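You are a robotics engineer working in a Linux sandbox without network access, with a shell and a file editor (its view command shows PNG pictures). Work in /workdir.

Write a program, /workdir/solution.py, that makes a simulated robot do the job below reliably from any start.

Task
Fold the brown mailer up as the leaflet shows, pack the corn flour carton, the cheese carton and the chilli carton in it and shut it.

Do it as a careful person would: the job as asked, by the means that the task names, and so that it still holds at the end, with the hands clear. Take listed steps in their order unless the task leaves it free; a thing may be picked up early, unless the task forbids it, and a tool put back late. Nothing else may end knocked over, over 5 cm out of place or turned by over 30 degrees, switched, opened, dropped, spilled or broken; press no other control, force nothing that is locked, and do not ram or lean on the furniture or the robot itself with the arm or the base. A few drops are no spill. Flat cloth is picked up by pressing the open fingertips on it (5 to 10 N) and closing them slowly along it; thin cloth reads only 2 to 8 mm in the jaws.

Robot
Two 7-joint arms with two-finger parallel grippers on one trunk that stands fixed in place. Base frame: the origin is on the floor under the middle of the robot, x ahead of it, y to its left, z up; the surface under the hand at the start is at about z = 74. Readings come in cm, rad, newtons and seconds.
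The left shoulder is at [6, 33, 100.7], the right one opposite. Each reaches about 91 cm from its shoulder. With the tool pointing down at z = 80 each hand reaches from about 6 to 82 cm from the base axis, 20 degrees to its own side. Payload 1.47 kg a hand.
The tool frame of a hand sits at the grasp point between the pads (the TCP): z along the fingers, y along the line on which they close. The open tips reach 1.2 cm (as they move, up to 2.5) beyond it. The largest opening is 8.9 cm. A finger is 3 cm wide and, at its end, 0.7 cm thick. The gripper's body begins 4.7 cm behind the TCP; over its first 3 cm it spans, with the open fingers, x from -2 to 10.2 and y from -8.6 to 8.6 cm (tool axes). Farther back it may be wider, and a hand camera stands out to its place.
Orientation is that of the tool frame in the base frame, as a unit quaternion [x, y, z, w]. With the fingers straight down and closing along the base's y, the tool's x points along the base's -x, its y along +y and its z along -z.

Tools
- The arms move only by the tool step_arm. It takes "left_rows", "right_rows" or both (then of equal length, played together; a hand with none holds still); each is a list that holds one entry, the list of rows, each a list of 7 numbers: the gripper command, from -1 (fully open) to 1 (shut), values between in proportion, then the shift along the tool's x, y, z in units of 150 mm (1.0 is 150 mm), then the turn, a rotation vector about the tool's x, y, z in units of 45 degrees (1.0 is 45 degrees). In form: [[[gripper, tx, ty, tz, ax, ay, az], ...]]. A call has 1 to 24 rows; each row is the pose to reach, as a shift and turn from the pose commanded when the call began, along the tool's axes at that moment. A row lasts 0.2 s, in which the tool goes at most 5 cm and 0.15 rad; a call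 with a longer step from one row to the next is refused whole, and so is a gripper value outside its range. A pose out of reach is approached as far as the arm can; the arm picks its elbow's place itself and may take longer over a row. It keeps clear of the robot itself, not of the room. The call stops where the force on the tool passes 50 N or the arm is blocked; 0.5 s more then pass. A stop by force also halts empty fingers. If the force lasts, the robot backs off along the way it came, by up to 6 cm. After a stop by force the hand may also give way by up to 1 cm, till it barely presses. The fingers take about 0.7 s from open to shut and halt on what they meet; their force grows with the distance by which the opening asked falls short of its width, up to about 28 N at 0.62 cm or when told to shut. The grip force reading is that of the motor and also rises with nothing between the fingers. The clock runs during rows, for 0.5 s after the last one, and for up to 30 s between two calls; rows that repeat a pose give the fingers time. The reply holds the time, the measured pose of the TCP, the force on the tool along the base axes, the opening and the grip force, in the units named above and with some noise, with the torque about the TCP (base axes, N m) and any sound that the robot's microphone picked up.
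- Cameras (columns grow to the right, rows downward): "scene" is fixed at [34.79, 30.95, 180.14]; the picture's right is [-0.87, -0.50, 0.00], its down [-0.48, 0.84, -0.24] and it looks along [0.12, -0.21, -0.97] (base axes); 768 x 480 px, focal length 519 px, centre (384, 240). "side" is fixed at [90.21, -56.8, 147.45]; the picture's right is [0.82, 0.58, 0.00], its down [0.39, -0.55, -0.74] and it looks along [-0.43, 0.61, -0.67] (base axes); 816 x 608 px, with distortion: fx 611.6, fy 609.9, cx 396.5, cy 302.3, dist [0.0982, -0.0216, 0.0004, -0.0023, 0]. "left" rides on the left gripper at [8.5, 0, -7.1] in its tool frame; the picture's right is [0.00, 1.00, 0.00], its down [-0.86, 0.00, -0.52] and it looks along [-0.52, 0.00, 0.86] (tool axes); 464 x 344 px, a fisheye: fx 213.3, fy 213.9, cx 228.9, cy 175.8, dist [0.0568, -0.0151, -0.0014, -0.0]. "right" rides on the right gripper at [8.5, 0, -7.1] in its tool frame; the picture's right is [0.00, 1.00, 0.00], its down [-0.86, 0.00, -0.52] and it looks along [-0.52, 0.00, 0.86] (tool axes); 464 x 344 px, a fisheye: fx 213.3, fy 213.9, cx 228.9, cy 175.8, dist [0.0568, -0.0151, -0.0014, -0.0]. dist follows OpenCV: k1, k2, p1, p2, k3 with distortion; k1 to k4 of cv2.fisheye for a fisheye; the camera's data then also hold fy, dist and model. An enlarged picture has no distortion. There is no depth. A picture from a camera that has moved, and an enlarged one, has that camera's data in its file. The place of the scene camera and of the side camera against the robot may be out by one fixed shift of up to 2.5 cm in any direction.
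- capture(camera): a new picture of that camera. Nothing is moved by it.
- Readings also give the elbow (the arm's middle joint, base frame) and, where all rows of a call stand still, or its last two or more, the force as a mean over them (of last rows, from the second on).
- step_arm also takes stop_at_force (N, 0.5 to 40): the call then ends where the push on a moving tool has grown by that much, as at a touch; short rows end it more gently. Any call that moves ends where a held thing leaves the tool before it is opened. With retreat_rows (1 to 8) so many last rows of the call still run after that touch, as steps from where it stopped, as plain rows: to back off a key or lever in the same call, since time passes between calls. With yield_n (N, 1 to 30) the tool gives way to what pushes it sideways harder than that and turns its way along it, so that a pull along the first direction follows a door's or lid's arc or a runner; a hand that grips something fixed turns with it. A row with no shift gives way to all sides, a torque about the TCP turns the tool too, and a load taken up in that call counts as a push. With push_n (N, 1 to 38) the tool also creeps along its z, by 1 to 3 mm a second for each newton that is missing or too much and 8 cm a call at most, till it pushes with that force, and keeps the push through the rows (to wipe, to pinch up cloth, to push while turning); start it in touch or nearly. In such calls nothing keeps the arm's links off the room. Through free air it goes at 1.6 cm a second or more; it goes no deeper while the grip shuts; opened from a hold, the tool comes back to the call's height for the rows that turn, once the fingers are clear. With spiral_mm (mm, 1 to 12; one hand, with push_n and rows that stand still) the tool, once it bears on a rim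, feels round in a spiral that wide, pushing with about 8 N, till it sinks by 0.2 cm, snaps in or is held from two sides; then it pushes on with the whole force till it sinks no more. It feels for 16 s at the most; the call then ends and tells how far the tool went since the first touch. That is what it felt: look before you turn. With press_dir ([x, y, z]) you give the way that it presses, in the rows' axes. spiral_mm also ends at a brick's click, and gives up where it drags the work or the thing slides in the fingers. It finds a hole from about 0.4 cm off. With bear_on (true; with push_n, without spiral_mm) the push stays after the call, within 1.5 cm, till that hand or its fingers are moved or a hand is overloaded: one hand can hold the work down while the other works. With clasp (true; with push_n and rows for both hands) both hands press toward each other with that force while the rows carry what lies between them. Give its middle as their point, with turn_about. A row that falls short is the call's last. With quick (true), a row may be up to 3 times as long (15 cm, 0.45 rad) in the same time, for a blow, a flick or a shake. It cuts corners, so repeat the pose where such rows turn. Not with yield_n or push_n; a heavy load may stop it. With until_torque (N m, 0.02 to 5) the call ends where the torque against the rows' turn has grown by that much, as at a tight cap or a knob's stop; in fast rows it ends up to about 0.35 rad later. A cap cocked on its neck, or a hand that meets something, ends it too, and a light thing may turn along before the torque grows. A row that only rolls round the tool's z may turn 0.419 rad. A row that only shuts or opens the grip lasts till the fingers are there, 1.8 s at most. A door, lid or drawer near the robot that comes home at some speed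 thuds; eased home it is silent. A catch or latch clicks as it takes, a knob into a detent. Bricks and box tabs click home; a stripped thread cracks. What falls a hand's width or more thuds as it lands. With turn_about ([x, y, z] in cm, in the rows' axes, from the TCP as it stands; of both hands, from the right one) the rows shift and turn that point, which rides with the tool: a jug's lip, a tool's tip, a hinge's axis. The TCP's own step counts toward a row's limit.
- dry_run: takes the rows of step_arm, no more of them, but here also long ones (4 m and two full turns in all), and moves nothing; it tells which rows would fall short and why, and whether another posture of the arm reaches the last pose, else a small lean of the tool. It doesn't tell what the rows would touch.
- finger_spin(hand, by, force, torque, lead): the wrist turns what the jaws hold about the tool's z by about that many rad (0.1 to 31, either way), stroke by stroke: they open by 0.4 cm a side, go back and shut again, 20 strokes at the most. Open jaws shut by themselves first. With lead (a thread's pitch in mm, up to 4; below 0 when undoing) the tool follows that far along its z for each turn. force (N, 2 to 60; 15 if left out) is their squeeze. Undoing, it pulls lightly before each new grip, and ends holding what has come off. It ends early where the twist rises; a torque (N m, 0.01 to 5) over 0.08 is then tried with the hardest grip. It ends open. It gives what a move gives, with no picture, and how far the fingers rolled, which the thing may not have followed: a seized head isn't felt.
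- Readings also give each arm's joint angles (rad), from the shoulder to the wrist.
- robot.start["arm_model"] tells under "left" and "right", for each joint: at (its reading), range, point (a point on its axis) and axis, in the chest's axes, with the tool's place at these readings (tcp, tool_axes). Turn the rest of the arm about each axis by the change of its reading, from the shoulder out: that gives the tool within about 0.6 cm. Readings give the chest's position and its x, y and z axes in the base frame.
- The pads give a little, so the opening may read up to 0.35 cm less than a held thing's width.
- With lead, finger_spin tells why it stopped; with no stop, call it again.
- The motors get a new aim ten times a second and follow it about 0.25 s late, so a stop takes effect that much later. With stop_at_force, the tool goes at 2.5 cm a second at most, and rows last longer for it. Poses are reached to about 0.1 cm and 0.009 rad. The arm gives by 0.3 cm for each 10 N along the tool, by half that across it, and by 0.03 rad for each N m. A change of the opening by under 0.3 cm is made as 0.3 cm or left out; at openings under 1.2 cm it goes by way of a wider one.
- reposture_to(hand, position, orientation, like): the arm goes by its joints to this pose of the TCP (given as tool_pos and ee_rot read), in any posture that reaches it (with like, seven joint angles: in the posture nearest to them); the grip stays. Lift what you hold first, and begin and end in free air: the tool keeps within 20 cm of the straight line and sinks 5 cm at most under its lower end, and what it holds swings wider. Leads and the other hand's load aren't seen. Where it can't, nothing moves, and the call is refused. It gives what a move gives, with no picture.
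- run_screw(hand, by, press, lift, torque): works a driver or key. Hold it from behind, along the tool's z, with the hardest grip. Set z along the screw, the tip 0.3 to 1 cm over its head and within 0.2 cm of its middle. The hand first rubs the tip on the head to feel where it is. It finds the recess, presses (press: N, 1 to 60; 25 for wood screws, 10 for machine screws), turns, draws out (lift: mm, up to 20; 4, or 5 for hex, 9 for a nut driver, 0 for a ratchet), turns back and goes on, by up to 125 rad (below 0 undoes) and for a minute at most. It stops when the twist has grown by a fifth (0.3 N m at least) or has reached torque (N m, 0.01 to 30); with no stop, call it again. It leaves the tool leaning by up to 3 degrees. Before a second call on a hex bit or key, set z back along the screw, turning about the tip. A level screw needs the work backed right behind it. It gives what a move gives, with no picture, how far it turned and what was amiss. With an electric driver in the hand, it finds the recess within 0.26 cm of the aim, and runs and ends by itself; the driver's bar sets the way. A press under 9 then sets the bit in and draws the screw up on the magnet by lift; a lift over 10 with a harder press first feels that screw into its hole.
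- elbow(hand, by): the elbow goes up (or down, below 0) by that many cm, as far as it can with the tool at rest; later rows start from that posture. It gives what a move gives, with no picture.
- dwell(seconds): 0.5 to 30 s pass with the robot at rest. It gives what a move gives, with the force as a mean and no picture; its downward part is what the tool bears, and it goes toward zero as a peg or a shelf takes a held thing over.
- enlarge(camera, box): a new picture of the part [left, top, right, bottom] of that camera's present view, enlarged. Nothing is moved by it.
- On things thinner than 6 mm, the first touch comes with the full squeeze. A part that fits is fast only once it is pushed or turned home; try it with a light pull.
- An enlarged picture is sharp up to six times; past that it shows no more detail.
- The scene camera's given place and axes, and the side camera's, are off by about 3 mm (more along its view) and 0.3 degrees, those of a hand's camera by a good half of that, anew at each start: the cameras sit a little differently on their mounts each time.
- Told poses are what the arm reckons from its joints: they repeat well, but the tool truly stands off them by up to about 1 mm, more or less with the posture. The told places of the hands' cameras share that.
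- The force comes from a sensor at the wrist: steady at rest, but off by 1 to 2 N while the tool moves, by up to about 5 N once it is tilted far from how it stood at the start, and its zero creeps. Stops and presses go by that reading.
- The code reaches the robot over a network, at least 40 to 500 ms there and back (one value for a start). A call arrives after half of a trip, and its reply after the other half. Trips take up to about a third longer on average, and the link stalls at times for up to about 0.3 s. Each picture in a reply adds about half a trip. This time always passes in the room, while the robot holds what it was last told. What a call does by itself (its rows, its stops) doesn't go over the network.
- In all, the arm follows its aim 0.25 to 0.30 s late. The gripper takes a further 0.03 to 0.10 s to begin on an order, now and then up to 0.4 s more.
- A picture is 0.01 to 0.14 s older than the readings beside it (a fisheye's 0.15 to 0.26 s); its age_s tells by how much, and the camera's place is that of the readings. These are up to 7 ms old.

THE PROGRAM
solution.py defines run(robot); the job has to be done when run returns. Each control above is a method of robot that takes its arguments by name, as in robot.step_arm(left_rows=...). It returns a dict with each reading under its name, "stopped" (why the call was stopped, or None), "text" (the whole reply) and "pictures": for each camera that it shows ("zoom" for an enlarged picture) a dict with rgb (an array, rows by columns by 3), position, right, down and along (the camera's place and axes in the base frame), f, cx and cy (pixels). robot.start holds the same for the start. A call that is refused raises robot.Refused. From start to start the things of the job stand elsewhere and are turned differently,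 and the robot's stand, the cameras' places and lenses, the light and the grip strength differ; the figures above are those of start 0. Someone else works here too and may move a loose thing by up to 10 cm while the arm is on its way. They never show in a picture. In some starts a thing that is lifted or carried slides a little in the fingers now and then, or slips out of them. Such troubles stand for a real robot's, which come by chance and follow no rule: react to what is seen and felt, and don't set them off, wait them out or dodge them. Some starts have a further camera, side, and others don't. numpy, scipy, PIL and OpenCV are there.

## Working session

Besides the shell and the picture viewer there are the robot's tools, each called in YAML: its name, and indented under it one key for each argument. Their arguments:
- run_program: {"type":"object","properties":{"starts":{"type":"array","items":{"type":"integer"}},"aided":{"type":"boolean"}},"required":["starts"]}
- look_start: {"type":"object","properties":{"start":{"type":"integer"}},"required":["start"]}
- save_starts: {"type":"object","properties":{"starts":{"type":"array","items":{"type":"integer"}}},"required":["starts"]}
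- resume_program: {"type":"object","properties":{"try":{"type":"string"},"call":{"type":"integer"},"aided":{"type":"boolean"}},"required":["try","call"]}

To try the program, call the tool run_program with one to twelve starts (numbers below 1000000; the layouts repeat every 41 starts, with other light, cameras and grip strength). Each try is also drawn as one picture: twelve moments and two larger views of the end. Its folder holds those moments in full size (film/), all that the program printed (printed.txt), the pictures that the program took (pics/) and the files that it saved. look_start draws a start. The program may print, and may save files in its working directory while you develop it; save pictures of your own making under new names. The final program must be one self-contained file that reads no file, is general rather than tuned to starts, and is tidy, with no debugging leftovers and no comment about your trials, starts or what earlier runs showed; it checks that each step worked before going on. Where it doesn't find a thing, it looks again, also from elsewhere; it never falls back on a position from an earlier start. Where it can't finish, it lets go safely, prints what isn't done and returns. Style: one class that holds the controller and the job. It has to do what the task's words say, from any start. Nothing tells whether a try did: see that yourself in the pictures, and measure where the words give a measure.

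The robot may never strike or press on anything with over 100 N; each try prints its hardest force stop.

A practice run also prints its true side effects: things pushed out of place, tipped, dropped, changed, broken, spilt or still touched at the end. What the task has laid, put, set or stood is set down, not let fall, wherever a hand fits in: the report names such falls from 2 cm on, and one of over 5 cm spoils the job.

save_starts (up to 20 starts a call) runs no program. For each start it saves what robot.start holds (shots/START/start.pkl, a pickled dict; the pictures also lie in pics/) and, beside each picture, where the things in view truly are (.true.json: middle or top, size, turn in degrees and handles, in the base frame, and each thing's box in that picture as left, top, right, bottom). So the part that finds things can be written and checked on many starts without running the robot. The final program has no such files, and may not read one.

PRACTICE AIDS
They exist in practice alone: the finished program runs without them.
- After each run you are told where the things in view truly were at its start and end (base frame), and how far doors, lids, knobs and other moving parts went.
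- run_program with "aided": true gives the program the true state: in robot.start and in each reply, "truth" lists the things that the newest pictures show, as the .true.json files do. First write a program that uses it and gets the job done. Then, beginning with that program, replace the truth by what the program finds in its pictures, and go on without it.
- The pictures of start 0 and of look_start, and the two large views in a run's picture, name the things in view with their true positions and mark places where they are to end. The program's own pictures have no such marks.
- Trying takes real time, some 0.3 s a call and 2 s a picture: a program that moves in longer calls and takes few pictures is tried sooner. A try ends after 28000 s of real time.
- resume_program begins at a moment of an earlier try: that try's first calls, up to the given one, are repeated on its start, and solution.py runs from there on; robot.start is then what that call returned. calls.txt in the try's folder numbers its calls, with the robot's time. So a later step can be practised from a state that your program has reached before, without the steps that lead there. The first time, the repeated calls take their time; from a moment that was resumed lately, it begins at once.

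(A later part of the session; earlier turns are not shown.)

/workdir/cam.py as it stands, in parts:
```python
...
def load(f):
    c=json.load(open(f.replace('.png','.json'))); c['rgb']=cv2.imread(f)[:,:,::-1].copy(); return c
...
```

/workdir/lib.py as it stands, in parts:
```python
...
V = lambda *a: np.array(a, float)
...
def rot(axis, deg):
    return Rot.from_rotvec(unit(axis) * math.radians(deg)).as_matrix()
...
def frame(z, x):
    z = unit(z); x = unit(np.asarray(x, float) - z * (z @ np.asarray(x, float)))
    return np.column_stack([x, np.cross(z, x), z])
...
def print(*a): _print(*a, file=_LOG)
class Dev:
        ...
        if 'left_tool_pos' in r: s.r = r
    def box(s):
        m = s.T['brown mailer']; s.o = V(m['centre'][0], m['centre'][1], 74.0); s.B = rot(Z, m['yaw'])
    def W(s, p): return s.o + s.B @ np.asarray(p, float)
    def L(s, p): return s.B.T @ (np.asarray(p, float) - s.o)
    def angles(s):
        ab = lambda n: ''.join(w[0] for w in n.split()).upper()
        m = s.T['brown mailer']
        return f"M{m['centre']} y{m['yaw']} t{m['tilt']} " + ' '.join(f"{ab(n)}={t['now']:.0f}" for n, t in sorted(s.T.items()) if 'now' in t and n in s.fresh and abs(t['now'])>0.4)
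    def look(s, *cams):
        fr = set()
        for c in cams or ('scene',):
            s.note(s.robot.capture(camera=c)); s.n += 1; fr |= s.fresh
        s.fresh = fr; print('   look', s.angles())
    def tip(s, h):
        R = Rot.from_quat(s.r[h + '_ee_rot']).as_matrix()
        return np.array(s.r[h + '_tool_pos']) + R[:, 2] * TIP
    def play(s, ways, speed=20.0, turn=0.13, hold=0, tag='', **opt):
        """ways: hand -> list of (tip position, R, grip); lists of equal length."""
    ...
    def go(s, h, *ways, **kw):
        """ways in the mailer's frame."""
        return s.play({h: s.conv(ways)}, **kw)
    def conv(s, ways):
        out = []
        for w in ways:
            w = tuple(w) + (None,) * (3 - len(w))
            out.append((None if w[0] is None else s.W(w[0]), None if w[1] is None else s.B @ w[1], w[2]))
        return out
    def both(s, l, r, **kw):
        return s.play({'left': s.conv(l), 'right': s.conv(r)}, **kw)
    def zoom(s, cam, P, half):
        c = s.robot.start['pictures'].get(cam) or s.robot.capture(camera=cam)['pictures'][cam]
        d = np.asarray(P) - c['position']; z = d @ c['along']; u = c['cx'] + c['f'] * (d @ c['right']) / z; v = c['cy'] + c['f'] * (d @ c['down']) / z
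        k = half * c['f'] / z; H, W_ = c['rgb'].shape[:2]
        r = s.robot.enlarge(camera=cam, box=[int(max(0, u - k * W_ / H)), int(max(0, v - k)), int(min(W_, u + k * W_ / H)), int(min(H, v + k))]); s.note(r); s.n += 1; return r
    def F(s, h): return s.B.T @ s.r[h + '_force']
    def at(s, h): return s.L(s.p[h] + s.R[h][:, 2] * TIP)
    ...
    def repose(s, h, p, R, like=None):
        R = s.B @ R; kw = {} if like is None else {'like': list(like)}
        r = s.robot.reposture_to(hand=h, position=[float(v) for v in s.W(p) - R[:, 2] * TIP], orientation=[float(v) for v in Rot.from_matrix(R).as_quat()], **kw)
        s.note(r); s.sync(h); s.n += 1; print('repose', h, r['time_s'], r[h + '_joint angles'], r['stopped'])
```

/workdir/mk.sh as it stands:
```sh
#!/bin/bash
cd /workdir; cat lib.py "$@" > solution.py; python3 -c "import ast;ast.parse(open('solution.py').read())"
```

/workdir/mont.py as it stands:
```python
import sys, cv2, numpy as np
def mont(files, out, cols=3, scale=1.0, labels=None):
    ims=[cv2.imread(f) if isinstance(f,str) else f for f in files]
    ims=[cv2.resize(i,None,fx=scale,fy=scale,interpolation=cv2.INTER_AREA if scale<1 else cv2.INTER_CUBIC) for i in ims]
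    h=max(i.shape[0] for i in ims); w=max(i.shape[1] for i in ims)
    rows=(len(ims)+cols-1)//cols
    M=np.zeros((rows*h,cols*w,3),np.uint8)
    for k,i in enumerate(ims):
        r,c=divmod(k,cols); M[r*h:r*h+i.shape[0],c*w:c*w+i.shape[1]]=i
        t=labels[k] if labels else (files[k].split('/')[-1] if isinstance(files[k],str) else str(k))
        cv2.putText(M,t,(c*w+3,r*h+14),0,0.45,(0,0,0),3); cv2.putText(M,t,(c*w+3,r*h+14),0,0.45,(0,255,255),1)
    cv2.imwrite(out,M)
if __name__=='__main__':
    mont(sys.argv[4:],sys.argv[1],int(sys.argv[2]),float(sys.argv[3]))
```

View /workdir/start0/pics/000_side.png

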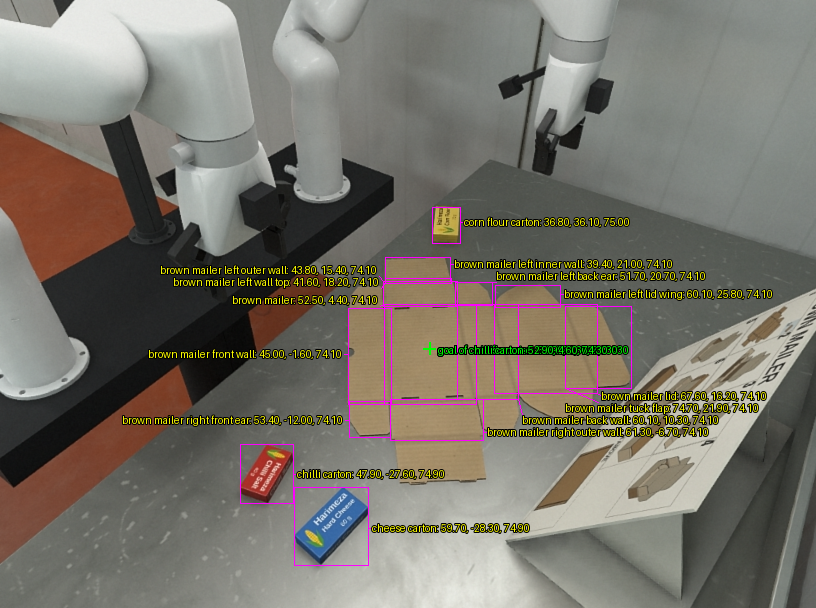

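```bash
cd /workdir
python3 - <<'E'
import re
t=open('lib.py').read()
t=t.replace("""    def box(s):
        m = s.T['brown mailer']; s.o = V(m['centre'][0], m['centre'][1], 74.0); s.B = rot(Z, m['yaw'])
""","""    def box(s, side=None):
        m = s.T['brown mailer']; s.o = V(m['centre'][0], m['centre'][1], 74.0); s.yaw = m['yaw']; s.side(side or getattr(s, 'm', 1))
    def side(s, m):
        s.m = m; s.B = rot(Z, s.yaw) @ np.diag([m, 1., 1]); s.A, s.O = ('right', 'left')[::m]
""")
t=t.replace("None if w[1] is None else s.B @ w[1], w[2]))","None if w[1] is None else s.B @ w[1] @ np.diag([1., s.m, 1]), w[2]))")
t=t.replace("R = s.B @ R; kw","R = s.B @ R @ np.diag([1., s.m, 1]); kw")
t=t.replace("return s.play({'left': s.conv(l), 'right': s.conv(r)}, **kw)","return s.play({s.O: s.conv(l), s.A: s.conv(r)}, **kw)")
open('lib.py','w').write(t)
E
cat > st1.py <<'E'
D = frame(-Z, -Y)      # down, camera toward robot, closing along X
IN = frame(-Z, -X)     # down, camera inward (acting hand), closing along Y
INO = frame(-Z, X)     # same for the other hand
def up(s, h, dz=8, **kw):
    for _ in range(2):
        z = s.at(h)[2]
        r = s.go(h, (s.at(h) + V(0, 0, dz),), **kw)
        if not r['stopped']: break
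        dz -= s.at(h)[2] - z
def hold(s, h, p, R=D, g=-1, n=20, z=8):
    dz = -1.25 if g < 0 else 0
    s.go(h, (V(p[0], p[1], z), R, g), (V(p[0], p[1], 0.9 + dz),))
    s.go(h, (None,), hold=10, push_n=n, bear_on=True, tag='bear')
def drag(s, x, y=0, yaw=-90):
    for it in range(3):
        s.look('scene'); s.box(1)
        dy = (yaw - s.yaw + 180) % 360 - 180; d = V(x, y, 74) - s.o
        if abs(dy) < 2 and np.linalg.norm(d) < 1: break
        s.both([(V(-14, 0, 8), D, -1), (V(-14, 0, -.4),)], [(V(14, 0, 8), D, -1), (V(14, 0, -.4),)])
        s.both([(None,)], [(None,)], hold=6, push_n=10, tag='press')
        Q = rot(Z, dy); d = s.B.T @ d
        s.both([(Q @ s.at('left') + d, Q @ D)], [(Q @ s.at('right') + d, Q @ D)], push_n=10, speed=6, hold=1, tag='drag')
        for _ in range(2):
            r = s.both([(s.at('left') * V(1, 1, 0) + V(-3, 0, 10),)], [(s.at('right') * V(1, 1, 0) + V(3, 0, 10),)])
            if not r['stopped']: break
def lift(s, Yh, angles, N=3.5):
    A = s.A; R = rot(X, -5) @ IN; lead = rot(X, -5) @ V(0, 4.45, 1.25); x = 12.6
    s.go(A, (V(x, 25.3, 5) - lead, R, -1), (V(x, 25.3, .5) - lead,), hold=1)
    s.go(A, (V(x, 25.3, -.5) - lead,), speed=1, stop_at_force=2, tag='table')
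    z0 = s.at(A)[2] - .03
    y = 24.9
    s.go(A, (V(x, y - lead[1], z0),), hold=3)
    f0 = s.F(A)
    while y > 23.8:
        y -= .15
        s.go(A, (V(x, y - lead[1], z0),), hold=3, tag='in %.2f' % y)
        if (s.F(A) - f0)[1] > N - 1: break
    p = s.at(A); c = V(0, y + .3 - Yh, .15); dr = 0
    for a in angles:
        Q = rot(X, a)
        s.go(A, (p + Q @ (c + dr * Y) - c,), hold=3, speed=10)
        f = Q.T @ (s.F(A) - f0)
        print(f'   a={a} dr={dr:.2f} N={f[1]:.1f} T={-f[2]:.1f}')
        dr += float(np.clip((f[1] - N) / 20, -.1, .1))
    s.look('side')
    s.go(A, (s.at(A) + V(0, 1, 4),))
    s.look('side')
E
cat > e3.py <<'E'
def run(robot):
    s = Dev(robot); s.box(1)
    drag(s, 49)
    s.look('scene'); s.box(1)
    hold(s, 'left', (0, -9.3))
    lift(s, -6.4, (2, 5, 9, 14, 20, 27, 35, 45))
    up(s, 'left'); s.look('side'); s.box()
    hold(s, 'left', (-5, 1))
    lift(s, 6.4, (2, 5, 9, 14, 20, 27, 35, 45))
E
./mk.sh st1.py e3.py; python3 -c "
import json
for t in json.load(open('shots/6/pics/000_side.true.json'))[:20] if isinstance(json.load(open('shots/6/pics/000_side.true.json')),list) else [json.load(open('shots/6/pics/000_side.true.json'))]: print(str(t)[:330])" | head -8
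```

```text
{'time_s': 0.0, 'things': [{'name': 'brown mailer', 'centre': [51.4, 10.6, 74.1], 'size': [21.6, 12.8, 0.3], 'yaw': -93.0, 'tilt': 0, 'foot_top_z': [74.0, 74.3], 'box': [298, 273, 425, 386]}, {'name': 'corn flour carton', 'centre': [52.4, 47.3, 75.0], 'size': [10.0, 5.0, 2.0], 'yaw': 92.0, 'tilt': 0, 'foot_top_z': [74.0, 76.0], 
```

run_program:
  starts: [6]
  aided: true

```text
start 6: the program ran to its end; ended at 78 s after 54 calls; force stops 0; side effects: tb box is still touched; picture: runs/016_start6/film.png
truly, at the start (base frame, cm): brown mailer middle [51.4, 10.6, 74.1], turned -93.0 degrees; corn flour carton middle [52.4, 47.3, 75.0], turned 92.0 degrees; brown mailer inside top [51.8, 10.6, 74.3], turned -93.0 degrees; cheese carton middle [47.2, -25.0, 74.9], turned 36.0 degrees; chilli carton middle [69.6, -19.0, 74.9], turned -163.0 degrees; brown mailer right inner wall middle [50.3, -10.6, 74.1], turned to 0.0 degrees (shut 90.0, open 0.0); brown mailer right wall top middle [50.5, -7.1, 74.1], turned to 0.0 degrees (shut 90.0, open 0.0); brown mailer left front ear middle [42.6, 24.4, 74.1], turned to -0.0 degrees (shut 90.0, open 0.0); brown mailer right outer wall middle [50.7, -3.5, 74.1], turned to 0.0 degrees (shut 90.0, open 0.0); brown mailer right back ear middle [60.2, -3.3, 74.1], turned to 0.0 degrees (shut 90.0, open 0.0); brown mailer left outer wall middle [52.2, 24.7, 74.1], turned to 0.0 degrees (shut 90.0, open 0.0); brown mailer left wall top middle [52.4, 28.2, 74.1], turned to 0.0 degrees (shut 90.0, open 0.0); brown mailer left inner wall middle [52.6, 31.8, 74.1], turned to 0.0 degrees (shut 90.0, open 0.0); brown mailer front wall middle [41.8, 11.1, 74.1], turned to 0.0 degrees (shut 90.0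, open 0.0); brown mailer right front ear middle [41.2, -2.3, 74.1], turned to -0.0 degrees (shut 90.0, open 0.0); brown mailer right lid wing middle [70.0, -2.6, 74.1], turned to 0.0 degrees (shut 90.0, open 0.0)
truly, at the end (base frame, cm): brown mailer middle [49.6, 0.4, 74.1], turned -90.0 degrees; corn flour carton middle [52.4, 47.3, 75.0], turned 92.0 degrees; brown mailer inside top [50.0, 0.4, 74.3], turned -90.0 degrees; cheese carton middle [46.8, -27.3, 74.9], turned 18.0 degrees; chilli carton middle [69.6, -19.0, 74.9], turned -163.0 degrees; brown mailer left outer wall middle [49.7, 14.5, 74.2], turned to 0.2 degrees (shut 90.0, open 0.0); brown mailer back wall middle [59.3, 0.4, 74.2], turned to 0.4 degrees (shut 90.0, open 0.0); brown mailer front wall middle [40.0, 0.5, 74.2], turned to 0.1 degrees (shut 90.0, open 0.0); brown mailer left back ear middle [59.2, 13.8, 74.2], turned to -0.0 degrees (shut 90.0, open 0.0); brown mailer left wall top middle [49.7, 18.1, 74.2], turned to -0.0 degrees (shut 90.0, open 0.0); brown mailer left front ear middle [40.1, 13.8, 74.2], turned to 0.0 degrees (shut 90.0, open 0.0); brown mailer left inner wall middle [49.7, 21.6, 74.2], turned to 0.0 degrees (shut 90.0, open 0.0); brown mailer right lid wing middle [68.8, -11.8, 74.2], turned to 1.1 degrees (shut 90.0, open 0.0); brown mailer lid middle [68.8, 0.4, 74.2], turned to -0.6 degrees (shut 90.0, open 0.0); brown mailer right back ear middle [59.1, -13.0, 74.2], turned to -0.0 degrees (shut 90.0, open 0.0); brown mailer right outer wall middle [49.6, -13.7, 74.2], turned to 0.2 degrees (shut 90.0, open 0.0)
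truly, parts that move: brown mailer right inner wall turns from 90 (shut) to 0 (open) degrees: 0 at the start, 0 to 0.1 on the way, 0 at the end; brown mailer right wall top turns from 90 (shut) to 0 (open) degrees: 0 at the start, -0.1 to 0 on the way, -0.1 at the end; brown mailer left front ear turns from 90 (shut) to 0 (open) degrees: -0 at the start, -0 to -0 on the way, 0 at the end; brown mailer right outer wall turns from 90 (shut) to 0 (open) degrees: 0 at the start, 0 to 1 on the way, 0.2 at the end; brown mailer right back ear turns from 90 (shut) to 0 (open) degrees: 0 at the start, 0 to 0 on the way, -0 at the end; brown mailer left outer wall turns from 90 (shut) to 0 (open) degrees: 0 at the start, 0 to 1.1 on the way, 0.2 at the end; brown mailer left wall top turns from 90 (shut) to 0 (open) degrees: 0 at the start, -0.1 to 0.1 on the way, -0 at the end; brown mailer left inner wall turns from 90 (shut) to 0 (open) degrees: 0 at the start, 0 to 0.1 on the way, 0 at the end
```

```bash
cd /workdir; d=$(ls -d runs/*|tail -1); cat $d/log.txt
```

```text
   look M[51.4, 10.6, 74.1] y-93.0 t0 
#3 press t=5.3 l:[-13.99  -0.03  -1.01] F[-0.3 -3.7  8.9] w8.91 r:[14.    0.08 -1.02] F[ 2.9 -3.7  9.8] w8.91   
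#4 drag t=8.1 l:[-3.53 -2.17 -1.06] F[-4.6  1.6  8.4] w8.95 r:[24.3  -0.84 -1.06] F[-3.4  0.9  9.3] w9.0   
   look M[49.6, 2.1, 74.1] y-90.0 t0 
#8 press t=13.1 l:[-13.74  -0.33  -1.03] F[-2.  -2.2  8.4] w8.91 r:[14.27 -0.22 -1.01] F[ 0.9 -2.2 10.1] w8.91   
#9 drag t=14.3 l:[-11.82  -0.73  -1.03] F[-3.4  0.6  8.6] w8.91 r:[16.22 -0.61 -1.02] F[-3.   2.6  9.4] w8.95   
   look M[49.3, 0.7, 74.2] y-90.0 t0 
   look M[49.3, 0.7, 74.2] y-90.0 t0 
#14 bear t=20.9 l:[ 0.25 -9.5  -1.03] F[-4.4 -6.1 19.7] w8.91 r:[18.01 -0.55  9.49] F[ 0.2 -0.2 -0.7] w8.89   
#16 table t=25.8 l:[ 0.26 -9.49 -1.03] F[-4.4 -5.8 19.5] w8.91 r:[12.91 20.57 -0.85] F[ 0.1 -0.7  1.1] w8.91 stopped in row 3 (right hand): the force on the tool changed by as much as   
#18 in 24.75 t=28.6 l:[ 0.27 -9.49 -1.03] F[-4.1 -5.8 19.3] w8.91 r:[12.67 20.35 -0.82] F[1.2 1.4 2.5] w8.89   
#19 in 24.60 t=30.0 l:[ 0.27 -9.49 -1.03] F[-4.1 -5.6 19.2] w8.91 r:[12.6  20.18 -0.82] F[0.3 1.9 2.5] w8.89   
#20 in 24.45 t=31.4 l:[ 0.27 -9.48 -1.03] F[-4.1 -5.7 19.3] w8.91 r:[12.59 19.99 -0.82] F[0.6 1.7 2.6] w8.89   
#21 in 24.30 t=32.8 l:[ 0.27 -9.48 -1.03] F[-4.1 -5.8 19.4] w8.91 r:[12.56 19.86 -0.83] F[0.  4.1 1.6] w8.89   
   a=2 dr=0.00 N=2.5 T=3.6
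   a=5 dr=-0.05 N=3.2 T=3.8
   a=9 dr=-0.07 N=2.7 T=4.1
   a=14 dr=-0.11 N=2.1 T=4.0
   a=20 dr=-0.18 N=-1.8 T=2.8
   a=27 dr=-0.28 N=-2.1 T=2.6
   a=35 dr=-0.38 N=-2.7 T=2.4
   a=45 dr=-0.48 N=-2.9 T=1.9
   look M[49.5, 0.6, 74.2] y-90.0 t0 
   look M[49.5, 0.6, 74.2] y-90.0 t0 
  !! short left [39.81  0.44 83.47] [39.68, 0.6, 82.45]
   look M[49.5, 0.6, 74.2] y-90.0 t0 
#36 bear t=52.6 l:[-4.9   1.15 -1.05] F[-3.8 -7.4 20.3] w8.91 r:[12.46 11.21 24.69] F[ 0.   0.  -0.4] w8.89   
#38 table t=56.4 l:[-4.89  1.15 -1.05] F[-3.6 -7.4 20.7] w8.91 r:[12.63 20.72 -0.74] F[-0.3  0.4 -0.1] w8.89 stopped in row 4 (right hand): the force on the tool changed by as much as   
#40 in 24.75 t=60.0 l:[-4.89  1.16 -1.05] F[-3.5 -7.3 20.6] w8.91 r:[12.54 20.19 -0.77] F[0.2 1.7 2.1] w8.89   
#41 in 24.60 t=61.4 l:[-4.89  1.16 -1.05] F[-3.4 -7.4 20.6] w8.91 r:[12.53 20.03 -0.76] F[0.5 1.2 1.7] w8.89   
#42 in 24.45 t=62.8 l:[-4.89  1.17 -1.05] F[-3.4 -7.3 20.5] w8.91 r:[12.49 19.86 -0.77] F[0.4 2.  1.7] w8.89   
#43 in 24.30 t=64.2 l:[-4.87  1.17 -1.06] F[-3.2 -7.3 20.5] w8.91 r:[12.57 19.77 -0.78] F[-0.4  5.3  0.2] w8.89   
   a=2 dr=0.00 N=3.9 T=3.3
   a=5 dr=0.02 N=3.3 T=3.6
   a=9 dr=0.01 N=3.7 T=3.7
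   a=14 dr=0.02 N=2.8 T=4.3
   a=20 dr=-0.02 N=-0.8 T=3.4
   a=27 dr=-0.12 N=-1.5 T=2.6
   a=35 dr=-0.22 N=-1.6 T=2.3
   a=45 dr=-0.32 N=-2.0 T=2.3
   look M[49.6, 0.4, 74.1] y-90.0 t0 L=-1 RLW=1
   look M[49.6, 0.4, 74.1] y-90.0 t0 L=-1 RLW=1
```

```bash
cd /workdir; python3 - <<'E'
t=open('st1.py').read()
i=t.index('def lift(')
t=t[:i]+'''def engage(s, N=3.5, tilt=3.5, x=12.6):
    A = s.A; R = rot(X, -tilt) @ IN; lead = rot(X, -tilt) @ V(0, 4.45, 1.25)
    s.go(A, (V(x, 25.3, 4) - lead, R, -1), (V(x, 25.3, .7) - lead,), hold=3)
    f0 = s.F(A)
    s.go(A, (V(x, 25.3, -.5) - lead,), speed=1, stop_at_force=2)
    z0 = s.at(A)[2]
    y = 24.65
    while y > 23.8:
        s.go(A, (V(x, y - lead[1], z0),), hold=3)
        f = s.F(A) - f0; print('  in %.2f' % y, s.L(s.tip(A)) + lead, f)
        if f[1] > N - 1: break
        y -= .15
    return y, f0
def arc(s, Yh, y, a0, a1, rows, p, follow=0, dr=0, **kw):
    R = rot(X, -3.5) @ IN; lead = rot(X, -3.5) @ V(0, 4.45, 1.25) + V(0, .3, .3)
    c = V(0, y + .3 - Yh, .15); ways = []
    for a in np.linspace(a0, a1, rows + 1)[1:]:
        Qf = rot(X, follow * a)
        ways.append((p + lead + rot(X, a) @ (c + dr * Y) - c - Qf @ lead, Qf @ R))
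    s.go(s.A, *ways, speed=24, **kw)
'''
open('st1.py','w').write(t)
E
cat > e3.py <<'E'
def run(robot):
    s = Dev(robot); s.look('scene'); s.box(1); A = s.A
    def rep(a, f0):
        f = rot(X, a).T @ (s.F(A) - f0); print(f'  t={s.r["time_s"]} a={a} N={f[1]:.1f} T={-f[2]:.1f}')
    y, f0 = engage(s); p = s.at(A)
    arc(s, -6.4, y, 0, 6, 3, p, hold=3); rep(6, f0)
    for i in range(6):
        s.go(A, (None,), hold=8); rep(6, f0)
    s.zoom('side', s.W((12.6, 24, 4)), 5); print(s.angles())
    s.go(A, (s.at(A) + V(0, 1, 1),))
    for follow in (0, 1):
        y, f0 = engage(s); p = s.at(A)
        arc(s, -6.4, y, 0, 30, 8, p, follow, hold=3); rep(30, f0)
        s.look('side')
        s.go(A, (s.at(A) + V(0, 1, 2),), hold=3); rep(30, f0)
        s.look('side')
        if abs(s.T['brown mailer']['tilt']) > 1: break
E
./mk.sh st1.py e3.py; sed -n 12,17p runs/016_start6/calls.txt | cut -c1-150
```

```text
12 15.8 s capture
13 18.1 s step_arm
14 20.9 s step_arm
15 24.6 s step_arm
16 25.8 s step_arm
17 27.2 s step_arm
```

resume_program:
  try: "016_start6"
  call: 14
  aided: true

```text
start 6: the program ran to its end; ended at 77 s after 37 calls; force stops 0; side effects: tb box front is still touched; picture: runs/017_start6/film.png
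truly, at the start (base frame, cm): brown mailer middle [51.4, 10.6, 74.1], turned -93.0 degrees; corn flour carton middle [52.4, 47.3, 75.0], turned 92.0 degrees; brown mailer inside top [51.8, 10.6, 74.3], turned -93.0 degrees; cheese carton middle [47.2, -25.0, 74.9], turned 36.0 degrees; chilli carton middle [69.6, -19.0, 74.9], turned -163.0 degrees; brown mailer right inner wall middle [50.3, -10.6, 74.1], turned to 0.0 degrees (shut 90.0, open 0.0); brown mailer right wall top middle [50.5, -7.1, 74.1], turned to 0.0 degrees (shut 90.0, open 0.0); brown mailer left front ear middle [42.6, 24.4, 74.1], turned to -0.0 degrees (shut 90.0, open 0.0); brown mailer right outer wall middle [50.7, -3.5, 74.1], turned to 0.0 degrees (shut 90.0, open 0.0); brown mailer right back ear middle [60.2, -3.3, 74.1], turned to 0.0 degrees (shut 90.0, open 0.0); brown mailer left outer wall middle [52.2, 24.7, 74.1], turned to 0.0 degrees (shut 90.0, open 0.0); brown mailer left wall top middle [52.4, 28.2, 74.1], turned to 0.0 degrees (shut 90.0, open 0.0); brown mailer left inner wall middle [52.6, 31.8, 74.1], turned to 0.0 degrees (shut 90.0, open 0.0); brown mailer front wall middle [41.8, 11.1, 74.1], turned to 0.0 degrees (shut 90.0, open 0.0); brown mailer right front ear middle [41.2, -2.3, 74.1], turned to -0.0 degrees (shut 90.0, open 0.0); brown mailer right lid wing middle [70.0, -2.6, 74.1], turned to 0.0 degrees (shut 90.0, open 0.0)
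truly, at the end (base frame, cm): brown mailer middle [49.5, 0.5, 74.2], turned -90.0 degrees; corn flour carton middle [52.4, 47.3, 75.0], turned 92.0 degrees; brown mailer inside top [49.9, 0.5, 74.3], turned -90.0 degrees; cheese carton middle [46.8, -27.3, 74.9], turned 19.0 degrees; chilli carton middle [69.6, -19.0, 74.9], turned -163.0 degrees; brown mailer front wall middle [39.9, 0.5, 74.1], turned to 0.0 degrees (shut 90.0, open 0.0); brown mailer right front ear middle [40.0, -12.8, 74.2], turned to 0.0 degrees (shut 90.0, open 0.0); brown mailer left front ear middle [40.0, 13.9, 74.2], turned to 0.0 degrees (shut 90.0, open 0.0); brown mailer right lid wing middle [68.8, -11.6, 74.2], turned to 0.8 degrees (shut 90.0, open 0.0); brown mailer right outer wall middle [49.5, -13.6, 74.2], turned to 0.3 degrees (shut 90.0, open 0.0); brown mailer left outer wall middle [49.5, 14.6, 74.2], turned to 0.3 degrees (shut 90.0, open 0.0); brown mailer right back ear middle [59.1, -12.8, 74.2], turned to -0.0 degrees (shut 90.0, open 0.0); brown mailer back wall middle [59.2, 0.5, 74.2], turned to -0.1 degrees (shut 90.0, open 0.0); brown mailer right wall top middle [49.5, -17.2, 74.2], turned to -0.1 degrees (shut 90.0, open 0.0); brown mailer left wall top middle [49.5, 18.2, 74.2], turned to -0.0 degrees (shut 90.0, open 0.0); brown mailer lid middle [68.7, 0.6, 74.2], turned to 0.2 degrees (shut 90.0, open 0.0)
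truly, parts that move: brown mailer right inner wall turns from 90 (shut) to 0 (open) degrees: 0 at the start, 0 to 0.1 on the way, 0.1 at the end; brown mailer right wall top turns from 90 (shut) to 0 (open) degrees: 0 at the start, -0.1 to 0 on the way, -0.1 at the end; brown mailer left front ear turns from 90 (shut) to 0 (open) degrees: -0 at the start, -0 to -0 on the way, 0 at the end; brown mailer right outer wall turns from 90 (shut) to 0 (open) degrees: 0 at the start, 0 to 0.4 on the way, 0.3 at the end; brown mailer right back ear turns from 90 (shut) to 0 (open) degrees: 0 at the start, 0 to 0 on the way, -0 at the end; brown mailer left outer wall turns from 90 (shut) to 0 (open) degrees: 0 at the start, 0 to 0.4 on the way, 0.3 at the end; brown mailer left wall top turns from 90 (shut) to 0 (open) degrees: 0 at the start, -0.1 to 0.1 on the way, -0 at the end; brown mailer left inner wall turns from 90 (shut) to 0 (open) degrees: 0 at the start, 0 to 0.1 on the way, 0.1 at the end
```

```bash
cd /workdir; d=$(ls -d runs/*|tail -1); cat $d/log.txt; ls $d/pics | grep png
```

```text
   look M[49.4, 0.7, 74.2] y-90.0 t0 
#3  t=26.6 l:[ 0.28 -9.63 -1.06] F[-4.3 -5.8 19.4] w8.91 r:[12.53 20.76 -0.93] F[ 0.   0.2 -0.6] w8.89 stopped in row 5 (right hand): the force on the tool changed by as much as   
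  in 24.65 [12.67 24.63  0.06] [-0.3  0.  -0.1]
  in 24.50 [12.6  24.58  0.02] [0.1 0.6 0.9]
  in 24.35 [12.56 24.38  0.01] [0.  0.7 1.7]
  in 24.20 [12.56 24.32 -0.01] [-0.8  4.1  0.4]
  t=34.7 a=6 N=3.6 T=0.5
  t=37.1 a=6 N=3.6 T=0.6
  t=39.5 a=6 N=3.5 T=0.6
  t=41.9 a=6 N=3.6 T=0.6
  t=44.3 a=6 N=3.5 T=0.6
  t=46.7 a=6 N=3.5 T=0.6
  t=49.1 a=6 N=3.4 T=0.7
M[49.4, 0.6, 74.4] y-90.0 t3 BW=4 FW=3 L=3 RLW=1
#18  t=53.4 l:[ 0.35 -9.59 -1.05] F[-3.4 -5.2 18.8] w8.91 r:[12.56 20.76 -0.96] F[ 0.1  0.4 -0.6] w8.89 stopped in row 5 (right hand): the force on the tool changed by as much as   
  in 24.65 [12.62 24.61  0.05] [-0.2 -0.2 -0.2]
  in 24.50 [12.6  24.52  0.02] [-0.  -0.1  0.2]
  in 24.35 [12.6  24.38  0.03] [-0.3  0.   1.2]
  in 24.20 [12.65 24.33  0.08] [-0.7  3.7  0.2]
  t=61.7 a=30 N=0.2 T=0.1
   look M[49.5, 0.6, 74.2] y-90.0 t0 RLW=1
  t=63.2 a=30 N=-0.0 T=-0.7
   look M[49.5, 0.6, 74.2] y-90.0 t0 RLW=1
#28  t=67.2 l:[ 0.37 -9.56 -1.05] F[-3.2 -4.9 20.3] w8.91 r:[12.61 20.75 -0.97] F[ 0.4 -0.5  0.4] w8.89 stopped in row 5 (right hand): the force on the tool changed by as much as   
  in 24.65 [12.6  24.66  0.02] [-0.4 -0.2  0.3]
  in 24.50 [12.66 24.54  0.04] [ 0.4  0.1 -0.2]
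  in 24.35 [12.62 24.39  0.01] [-0.7 -0.1  0.8]
  in 24.20 [12.64 24.38  0.11] [-0.7  3.5  0. ]
  t=75.5 a=30 N=-0.3 T=0.3
   look M[49.5, 0.5, 74.2] y-90.0 t0 RLW=1
  t=77.0 a=30 N=-0.2 T=-0.1
   look M[49.5, 0.5, 74.2] y-90.0 t0 RLW=1
019_scene.png
037_side.png
038_zoom.png
049_side.png
052_side.png
062_side.png
064_side.png
```

```bash
cd /workdir; cat > e3.py <<'E'
def run(robot):
    s = Dev(robot); s.look('scene'); s.box(1); A = s.A
    def rep(a, f0):
        f = rot(X, a).T @ (s.F(A) - f0); print(f'  t={s.r["time_s"]} a={a} N={f[1]:.1f} T={-f[2]:.1f} fx={f[0]:.1f}', s.L(s.tip(A)) - s.at(A), s.L(s.tip(s.O))); return f
    y, f0 = engage(s); p = s.at(A); a0 = 0; dr = 0
    for a in (4, 8, 11, 14, 16, 18, 20, 23, 26, 30):
        arc(s, 6.4, y, a0, a, 2, p, 0, dr, hold=3); f = rep(a, f0); a0 = a
        if f[1] < 1: break
        dr += float(np.clip((f[1] - 4) / 20, -.1, .1))
        if a > 7:
            s.zoom('side', s.W(V(12.6, 6.4, 0) + rot(X, a) @ V(0, 18, 0)), 3); print(s.angles())
E
./mk.sh st1.py e3.py
```

```text
(no output)
```

resume_program:
  try: "016_start6"
  call: 36
  aided: true

```text
start 6: the program ran to its end; ended at 79 s after 28 calls; force stops 0; side effects: tb box is still touched; picture: runs/018_start6/film.png
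truly, at the start (base frame, cm): brown mailer middle [51.4, 10.6, 74.1], turned -93.0 degrees; corn flour carton middle [52.4, 47.3, 75.0], turned 92.0 degrees; brown mailer inside top [51.8, 10.6, 74.3], turned -93.0 degrees; cheese carton middle [47.2, -25.0, 74.9], turned 36.0 degrees; chilli carton middle [69.6, -19.0, 74.9], turned -163.0 degrees; brown mailer right inner wall middle [50.3, -10.6, 74.1], turned to 0.0 degrees (shut 90.0, open 0.0); brown mailer right wall top middle [50.5, -7.1, 74.1], turned to 0.0 degrees (shut 90.0, open 0.0); brown mailer left front ear middle [42.6, 24.4, 74.1], turned to -0.0 degrees (shut 90.0, open 0.0); brown mailer right outer wall middle [50.7, -3.5, 74.1], turned to 0.0 degrees (shut 90.0, open 0.0); brown mailer right back ear middle [60.2, -3.3, 74.1], turned to 0.0 degrees (shut 90.0, open 0.0); brown mailer left outer wall middle [52.2, 24.7, 74.1], turned to 0.0 degrees (shut 90.0, open 0.0); brown mailer left wall top middle [52.4, 28.2, 74.1], turned to 0.0 degrees (shut 90.0, open 0.0); brown mailer left inner wall middle [52.6, 31.8, 74.1], turned to 0.0 degrees (shut 90.0, open 0.0); brown mailer front wall middle [41.8, 11.1, 74.1], turned to 0.0 degrees (shut 90.0, open 0.0); brown mailer right front ear middle [41.2, -2.3, 74.1], turned to -0.0 degrees (shut 90.0, open 0.0); brown mailer right lid wing middle [70.0, -2.6, 74.1], turned to 0.0 degrees (shut 90.0, open 0.0)
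truly, at the end (base frame, cm): brown mailer middle [49.6, 0.4, 74.1], turned -90.0 degrees; corn flour carton middle [52.4, 47.3, 75.0], turned 92.0 degrees; brown mailer inside top [50.0, 0.4, 74.3], turned -90.0 degrees; cheese carton middle [46.8, -27.3, 74.9], turned 18.0 degrees; chilli carton middle [69.6, -19.0, 74.9], turned -163.0 degrees; brown mailer right lid wing middle [68.9, -11.7, 74.2], turned to 0.7 degrees (shut 90.0, open 0.0); brown mailer left outer wall middle [49.7, 14.5, 74.2], turned to 0.2 degrees (shut 90.0, open 0.0); brown mailer back wall middle [59.3, 0.4, 74.2], turned to 0.3 degrees (shut 90.0, open 0.0); brown mailer front wall middle [40.0, 0.4, 74.2], turned to 0.1 degrees (shut 90.0, open 0.0); brown mailer right back ear middle [59.1, -12.9, 74.2], turned to -0.0 degrees (shut 90.0, open 0.0); brown mailer left back ear middle [59.2, 13.8, 74.2], turned to -0.0 degrees (shut 90.0, open 0.0); brown mailer left wall top middle [49.7, 18.1, 74.2], turned to -0.0 degrees (shut 90.0, open 0.0); brown mailer left front ear middle [40.1, 13.8, 74.2], turned to 0.0 degrees (shut 90.0, open 0.0); brown mailer lid middle [68.8, 0.4, 74.2], turned to -0.5 degrees (shut 90.0, open 0.0); brown mailer left inner wall middle [49.7, 21.7, 74.2], turned to 0.0 degrees (shut 90.0, open 0.0); brown mailer tuck flap middle [77.9, 0.4, 74.2], turned to 0.8 degrees (shut 90.0, open 0.0)
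truly, parts that move: brown mailer right inner wall turns from 90 (shut) to 0 (open) degrees: 0 at the start, 0 to 0.1 on the way, 0 at the end; brown mailer right wall top turns from 90 (shut) to 0 (open) degrees: 0 at the start, -0.1 to 0 on the way, -0.1 at the end; brown mailer left front ear turns from 90 (shut) to 0 (open) degrees: -0 at the start, -0 to -0 on the way, 0 at the end; brown mailer right outer wall turns from 90 (shut) to 0 (open) degrees: 0 at the start, 0 to 1 on the way, 0.2 at the end; brown mailer right back ear turns from 90 (shut) to 0 (open) degrees: 0 at the start, 0 to 0 on the way, -0 at the end; brown mailer left outer wall turns from 90 (shut) to 0 (open) degrees: 0 at the start, 0 to 1.1 on the way, 0.2 at the end; brown mailer left wall top turns from 90 (shut) to 0 (open) degrees: 0 at the start, 0 to 0 on the way, -0 at the end; brown mailer left inner wall turns from 90 (shut) to 0 (open) degrees: 0 at the start, 0 to 0.1 on the way, 0 at the end
```

```bash
cd /workdir; d=$(ls -d runs/*|tail -1); cat $d/log.txt; python3 mont.py v/a.png 3 0.5 $(ls $d/pics/*zoom.png | tail -6)
```

```text
   look M[49.6, 0.5, 74.1] y-90.0 t0 
#3  t=57.6 l:[-4.99  1.04 -1.05] F[-3.4 -7.5 20.7] w8.91 r:[12.37 20.65 -0.91] F[ 0.4  0.4 -0.2] w8.89 stopped in row 5 (right hand): the force on the tool changed by as much as   
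  in 24.65 [12.58 24.67  0.03] [0. 0. 0.]
  in 24.50 [12.64 24.56  0.09] [0.5 0.6 0.2]
  in 24.35 [12.65 24.39  0.05] [0.3 0.3 1.2]
  in 24.20 [12.64 24.25  0.07] [0.8 0.8 0.5]
  in 24.05 [12.64 24.22  0.09] [0.1 3.9 0.2]
  t=66.2 a=4 N=2.8 T=-0.0 fx=1.2 [0.11 0.15 0.03] [-4.98  1.06 -1.06]
  t=67.8 a=8 N=3.6 T=0.7 fx=1.0 [0.11 0.18 0.03] [-4.97  1.06 -1.06]
M[49.6, 0.5, 74.1] y-90.0 t0 BW=6 L=4 RLW=1
  t=69.6 a=11 N=4.2 T=0.9 fx=0.9 [ 0.13  0.21 -0.03] [-4.97  1.06 -1.06]
M[49.6, 0.5, 74.1] y-90.0 t0 BW=7 L=6 RLW=2
  t=71.4 a=14 N=3.5 T=1.6 fx=1.1 [ 0.11  0.19 -0.02] [-4.97  1.06 -1.06]
M[49.6, 0.5, 74.1] y-90.0 t0 BW=9 L=7 RLW=2
  t=73.3 a=16 N=3.6 T=1.1 fx=1.2 [0.14 0.19 0.01] [-4.97  1.07 -1.06]
M[49.6, 0.5, 74.1] y-90.0 t0 BW=11 L=8 RLW=3
  t=75.1 a=18 N=3.0 T=1.6 fx=1.4 [0.14 0.19 0.  ] [-4.97  1.07 -1.06]
M[49.6, 0.5, 74.1] y-90.0 t0 BW=12 L=9 RLW=3
  t=76.9 a=20 N=4.4 T=1.1 fx=0.5 [0.14 0.18 0.06] [-4.96  1.07 -1.06]
M[49.6, 0.5, 74.1] y-90.0 t0 BW=13 L=11 RLW=4
  t=78.7 a=23 N=0.2 T=-0.2 fx=0.5 [ 0.01 -0.   -0.02] [-4.95  1.14 -1.05]
```

View /workdir/v/a.png

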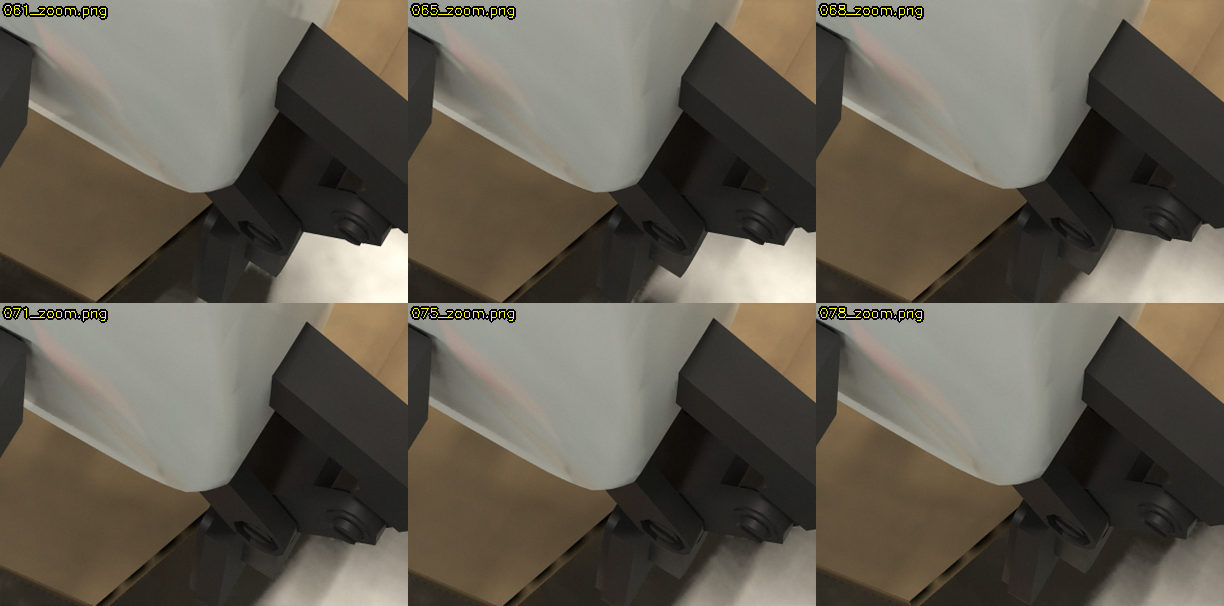

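```bash
cd /workdir
python3 - <<'E'
t=open('st1.py').read()
i=t.index('def engage(')
t=t[:i]+'''C1 = V(1.35, 4.45, -1.45)
def put(c, R, C=C1): return (c - R @ C, R)
def lift(s, Yh, end, N=3.5, x=11.2, yaw=6, roll=25, rise=2.6, dbg=False):
    A = s.A; R0 = rot(X, -3.5) @ IN; R = rot(Z, yaw) @ R0
    s.go(A, put(V(x, 25.3, 4), R) + (-1,), put(V(x, 25.3, .9), R), hold=3)
    f0 = s.F(A)
    s.go(A, put(V(x, 25.3, -.3), R), speed=1, stop_at_force=2)
    z0 = (s.at(A) + R @ C1)[2]
    y = 24.65
    while y > 23.6:
        s.go(A, put(V(x, y, z0), R), hold=3)
        f = s.F(A) - f0; print('  in %.2f' % y, s.L(s.tip(A)) + R @ C1, f)
        if f[1] > N - 1: break
        y -= .15
    r = y - Yh; a = math.degrees(rise / r)
    def c(a): return V(x, Yh, z0) + rot(X, a) @ V(0, r, 0)
    def step(a, R, **kw):
        nonlocal r
        s.go(A, put(c(a), R), hold=3, speed=8, **kw)
        f = rot(X, a).T @ (s.F(A) - f0); print(f'  a={a:.0f} r={r:.2f} N={f[1]:.1f} T={-f[2]:.1f} fx={f[0]:.1f}')
        return f[1]
    for aa, ro, ya in ((a / 2, 0, yaw), (a, 0, yaw), (a, roll / 2, yaw), (a, roll, yaw), (a, roll, yaw / 2), (a, roll, 0)):
        R = rot(Z, ya) @ rot(Y, ro) @ R0
        n = step(aa, R); r += float(np.clip((n - N) / 20, -.1, .1))
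    if dbg: s.look('side')
    for a in np.arange(a + 4, end, 5):
        n = step(a, R); r += float(np.clip((n - N) / 20, -.15, .1)) if a < 25 else -.05
        if dbg and int(a / 5) % 3 == 0: s.look('side')
'''
open('st1.py','w').write(t)
E
cat > e3.py <<'E'
def run(robot):
    s = Dev(robot); s.look('scene'); s.box(1); A = s.A
    lift(s, -6.4, 55, dbg=True)
    s.look('side')
    s.go(A, (s.at(A) + V(0, 3, 6),)); s.look('side')
    up(s, s.O); s.look('side')
E
./mk.sh st1.py e3.py
```

```text
(no output)
```

resume_program:
  try: "016_start6"
  call: 14
  aided: true

```text
start 6: the program ran to its end; ended at 61 s after 32 calls; force stops 0; side effects: none; picture: runs/019_start6/film.png
truly, at the start (base frame, cm): brown mailer middle [51.4, 10.6, 74.1], turned -93.0 degrees; corn flour carton middle [52.4, 47.3, 75.0], turned 92.0 degrees; brown mailer inside top [51.8, 10.6, 74.3], turned -93.0 degrees; cheese carton middle [47.2, -25.0, 74.9], turned 36.0 degrees; chilli carton middle [69.6, -19.0, 74.9], turned -163.0 degrees; brown mailer right inner wall middle [50.3, -10.6, 74.1], turned to 0.0 degrees (shut 90.0, open 0.0); brown mailer right wall top middle [50.5, -7.1, 74.1], turned to 0.0 degrees (shut 90.0, open 0.0); brown mailer left front ear middle [42.6, 24.4, 74.1], turned to -0.0 degrees (shut 90.0, open 0.0); brown mailer right outer wall middle [50.7, -3.5, 74.1], turned to 0.0 degrees (shut 90.0, open 0.0); brown mailer right back ear middle [60.2, -3.3, 74.1], turned to 0.0 degrees (shut 90.0, open 0.0); brown mailer left outer wall middle [52.2, 24.7, 74.1], turned to 0.0 degrees (shut 90.0, open 0.0); brown mailer left wall top middle [52.4, 28.2, 74.1], turned to 0.0 degrees (shut 90.0, open 0.0); brown mailer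 left inner wall middle [52.6, 31.8, 74.1], turned to 0.0 degrees (shut 90.0, open 0.0); brown mailer front wall middle [41.8, 11.1, 74.1], turned to 0.0 degrees (shut 90.0, open 0.0); brown mailer right front ear middle [41.2, -2.3, 74.1], turned to -0.0 degrees (shut 90.0, open 0.0); brown mailer right lid wing middle [70.0, -2.6, 74.1], turned to 0.0 degrees (shut 90.0, open 0.0)
truly, at the end (base frame, cm): brown mailer middle [49.5, 0.6, 74.2], turned -90.0 degrees; corn flour carton middle [52.4, 47.3, 75.0], turned 92.0 degrees; brown mailer inside top [49.9, 0.6, 74.3], turned -90.0 degrees; cheese carton middle [46.8, -27.2, 74.9], turned 19.0 degrees; chilli carton middle [69.6, -19.0, 74.9], turned -163.0 degrees; brown mailer front wall middle [39.9, 0.6, 74.2], turned to 0.0 degrees (shut 90.0, open 0.0); brown mailer left front ear middle [39.9, 13.9, 74.2], turned to 0.0 degrees (shut 90.0, open 0.0); brown mailer right front ear middle [40.1, -12.8, 74.2], turned to 0.0 degrees (shut 90.0, open 0.0); brown mailer left outer wall middle [49.4, 14.7, 74.2], turned to 0.3 degrees (shut 90.0, open 0.0); brown mailer right outer wall middle [49.6, -13.5, 74.2], turned to 0.3 degrees (shut 90.0, open 0.0); brown mailer back wall middle [59.2, 0.7, 74.2], turned to -0.0 degrees (shut 90.0, open 0.0); brown mailer left wall top middle [49.4, 18.3, 74.2], turned to -0.0 degrees (shut 90.0, open 0.0); brown mailer right wall top middle [49.6, -17.1, 74.2], turned to -0.1 degrees (shut 90.0, open 0.0); brown mailer left inner wall middle [49.4, 21.8, 74.2], turned to 0.0 degrees (shut 90.0, open 0.0); brown mailer right inner wall middle [49.6, -20.6, 74.2], turned to 0.0 degrees (shut 90.0, open 0.0); brown mailer left back ear middle [59.0, 14.0, 74.2], turned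 to 0.2 degrees (shut 90.0, open 0.0)
truly, parts that move: brown mailer right inner wall turns from 90 (shut) to 0 (open) degrees: 0 at the start, 0 to 0.1 on the way, 0 at the end; brown mailer right wall top turns from 90 (shut) to 0 (open) degrees: 0 at the start, -0.1 to 0 on the way, -0.1 at the end; brown mailer left front ear turns from 90 (shut) to 0 (open) degrees: -0 at the start, -0 to -0 on the way, 0 at the end; brown mailer right outer wall turns from 90 (shut) to 0 (open) degrees: 0 at the start, 0 to 1.1 on the way, 0.3 at the end; brown mailer right back ear turns from 90 (shut) to 0 (open) degrees: 0 at the start, 0 to 0.2 on the way, 0.2 at the end; brown mailer left outer wall turns from 90 (shut) to 0 (open) degrees: 0 at the start, 0 to 1.1 on the way, 0.3 at the end; brown mailer left wall top turns from 90 (shut) to 0 (open) degrees: 0 at the start, 0 to 0 on the way, -0 at the end; brown mailer left inner wall turns from 90 (shut) to 0 (open) degrees: 0 at the start, 0 to 0.1 on the way, 0 at the end
```

```bash
cd /workdir; d=$(ls -d runs/*|tail -1); cat $d/log.txt; python3 mont.py v/a.png 3 0.5 $(ls $d/pics/*side.png | tail -6)
```

```text
   look M[49.4, 0.7, 74.2] y-90.0 t0 
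#3  t=26.4 l:[ 0.28 -9.63 -1.06] F[-4.3 -5.9 19.6] w8.91 r:[12.96 20.91 -0.92] F[0.3 0.2 0.1] w8.89 stopped in row 5 (right hand): the force on the tool changed by as much as   
  in 24.65 [11.21 24.71  0.23] [0.2 0.6 1.5]
  in 24.50 [11.11 24.5   0.2 ] [-0.3  0.8  1.5]
  in 24.35 [11.1  24.39  0.21] [0.7 1.1 1.9]
  in 24.20 [11.09 24.36  0.21] [0.1 4.2 0.7]
  a=2 r=30.60 N=4.9 T=0.1 fx=-0.1
  a=5 r=30.67 N=2.0 T=0.2 fx=1.6
  a=5 r=30.59 N=2.9 T=0.4 fx=1.6
  a=5 r=30.56 N=5.0 T=0.3 fx=1.0
  a=5 r=30.64 N=2.9 T=-0.1 fx=1.5
  a=5 r=30.61 N=2.8 T=0.0 fx=1.2
   look M[49.5, 0.6, 74.4] y-90.0 t2 BW=3 FW=2 L=3 RLW=1
  a=9 r=30.57 N=3.2 T=0.9 fx=1.1
  a=14 r=30.56 N=2.4 T=0.5 fx=1.9
  a=19 r=30.50 N=0.2 T=-0.3 fx=0.3
   look M[49.5, 0.6, 74.2] y-90.0 t0 RLW=1
  a=24 r=30.35 N=0.1 T=-0.1 fx=-0.3
  a=29 r=30.20 N=0.3 T=-0.1 fx=-0.1
  a=34 r=30.15 N=0.1 T=-0.0 fx=0.0
   look M[49.5, 0.6, 74.2] y-90.0 t0 RLW=1
  a=39 r=30.10 N=0.0 T=-0.2 fx=-0.2
  a=44 r=30.05 N=-0.1 T=0.3 fx=0.1
  a=49 r=30.00 N=0.2 T=0.1 fx=-0.2
   look M[49.5, 0.6, 74.2] y-90.0 t0 
  a=54 r=29.95 N=0.6 T=0.5 fx=0.1
   look M[49.5, 0.6, 74.2] y-90.0 t0 
   look M[49.5, 0.6, 74.2] y-90.0 t0 
  !! short left [39.77  0.42 83.44] [39.7, 0.73, 82.44]
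   look M[49.5, 0.6, 74.2] y-90.0 t0 
```

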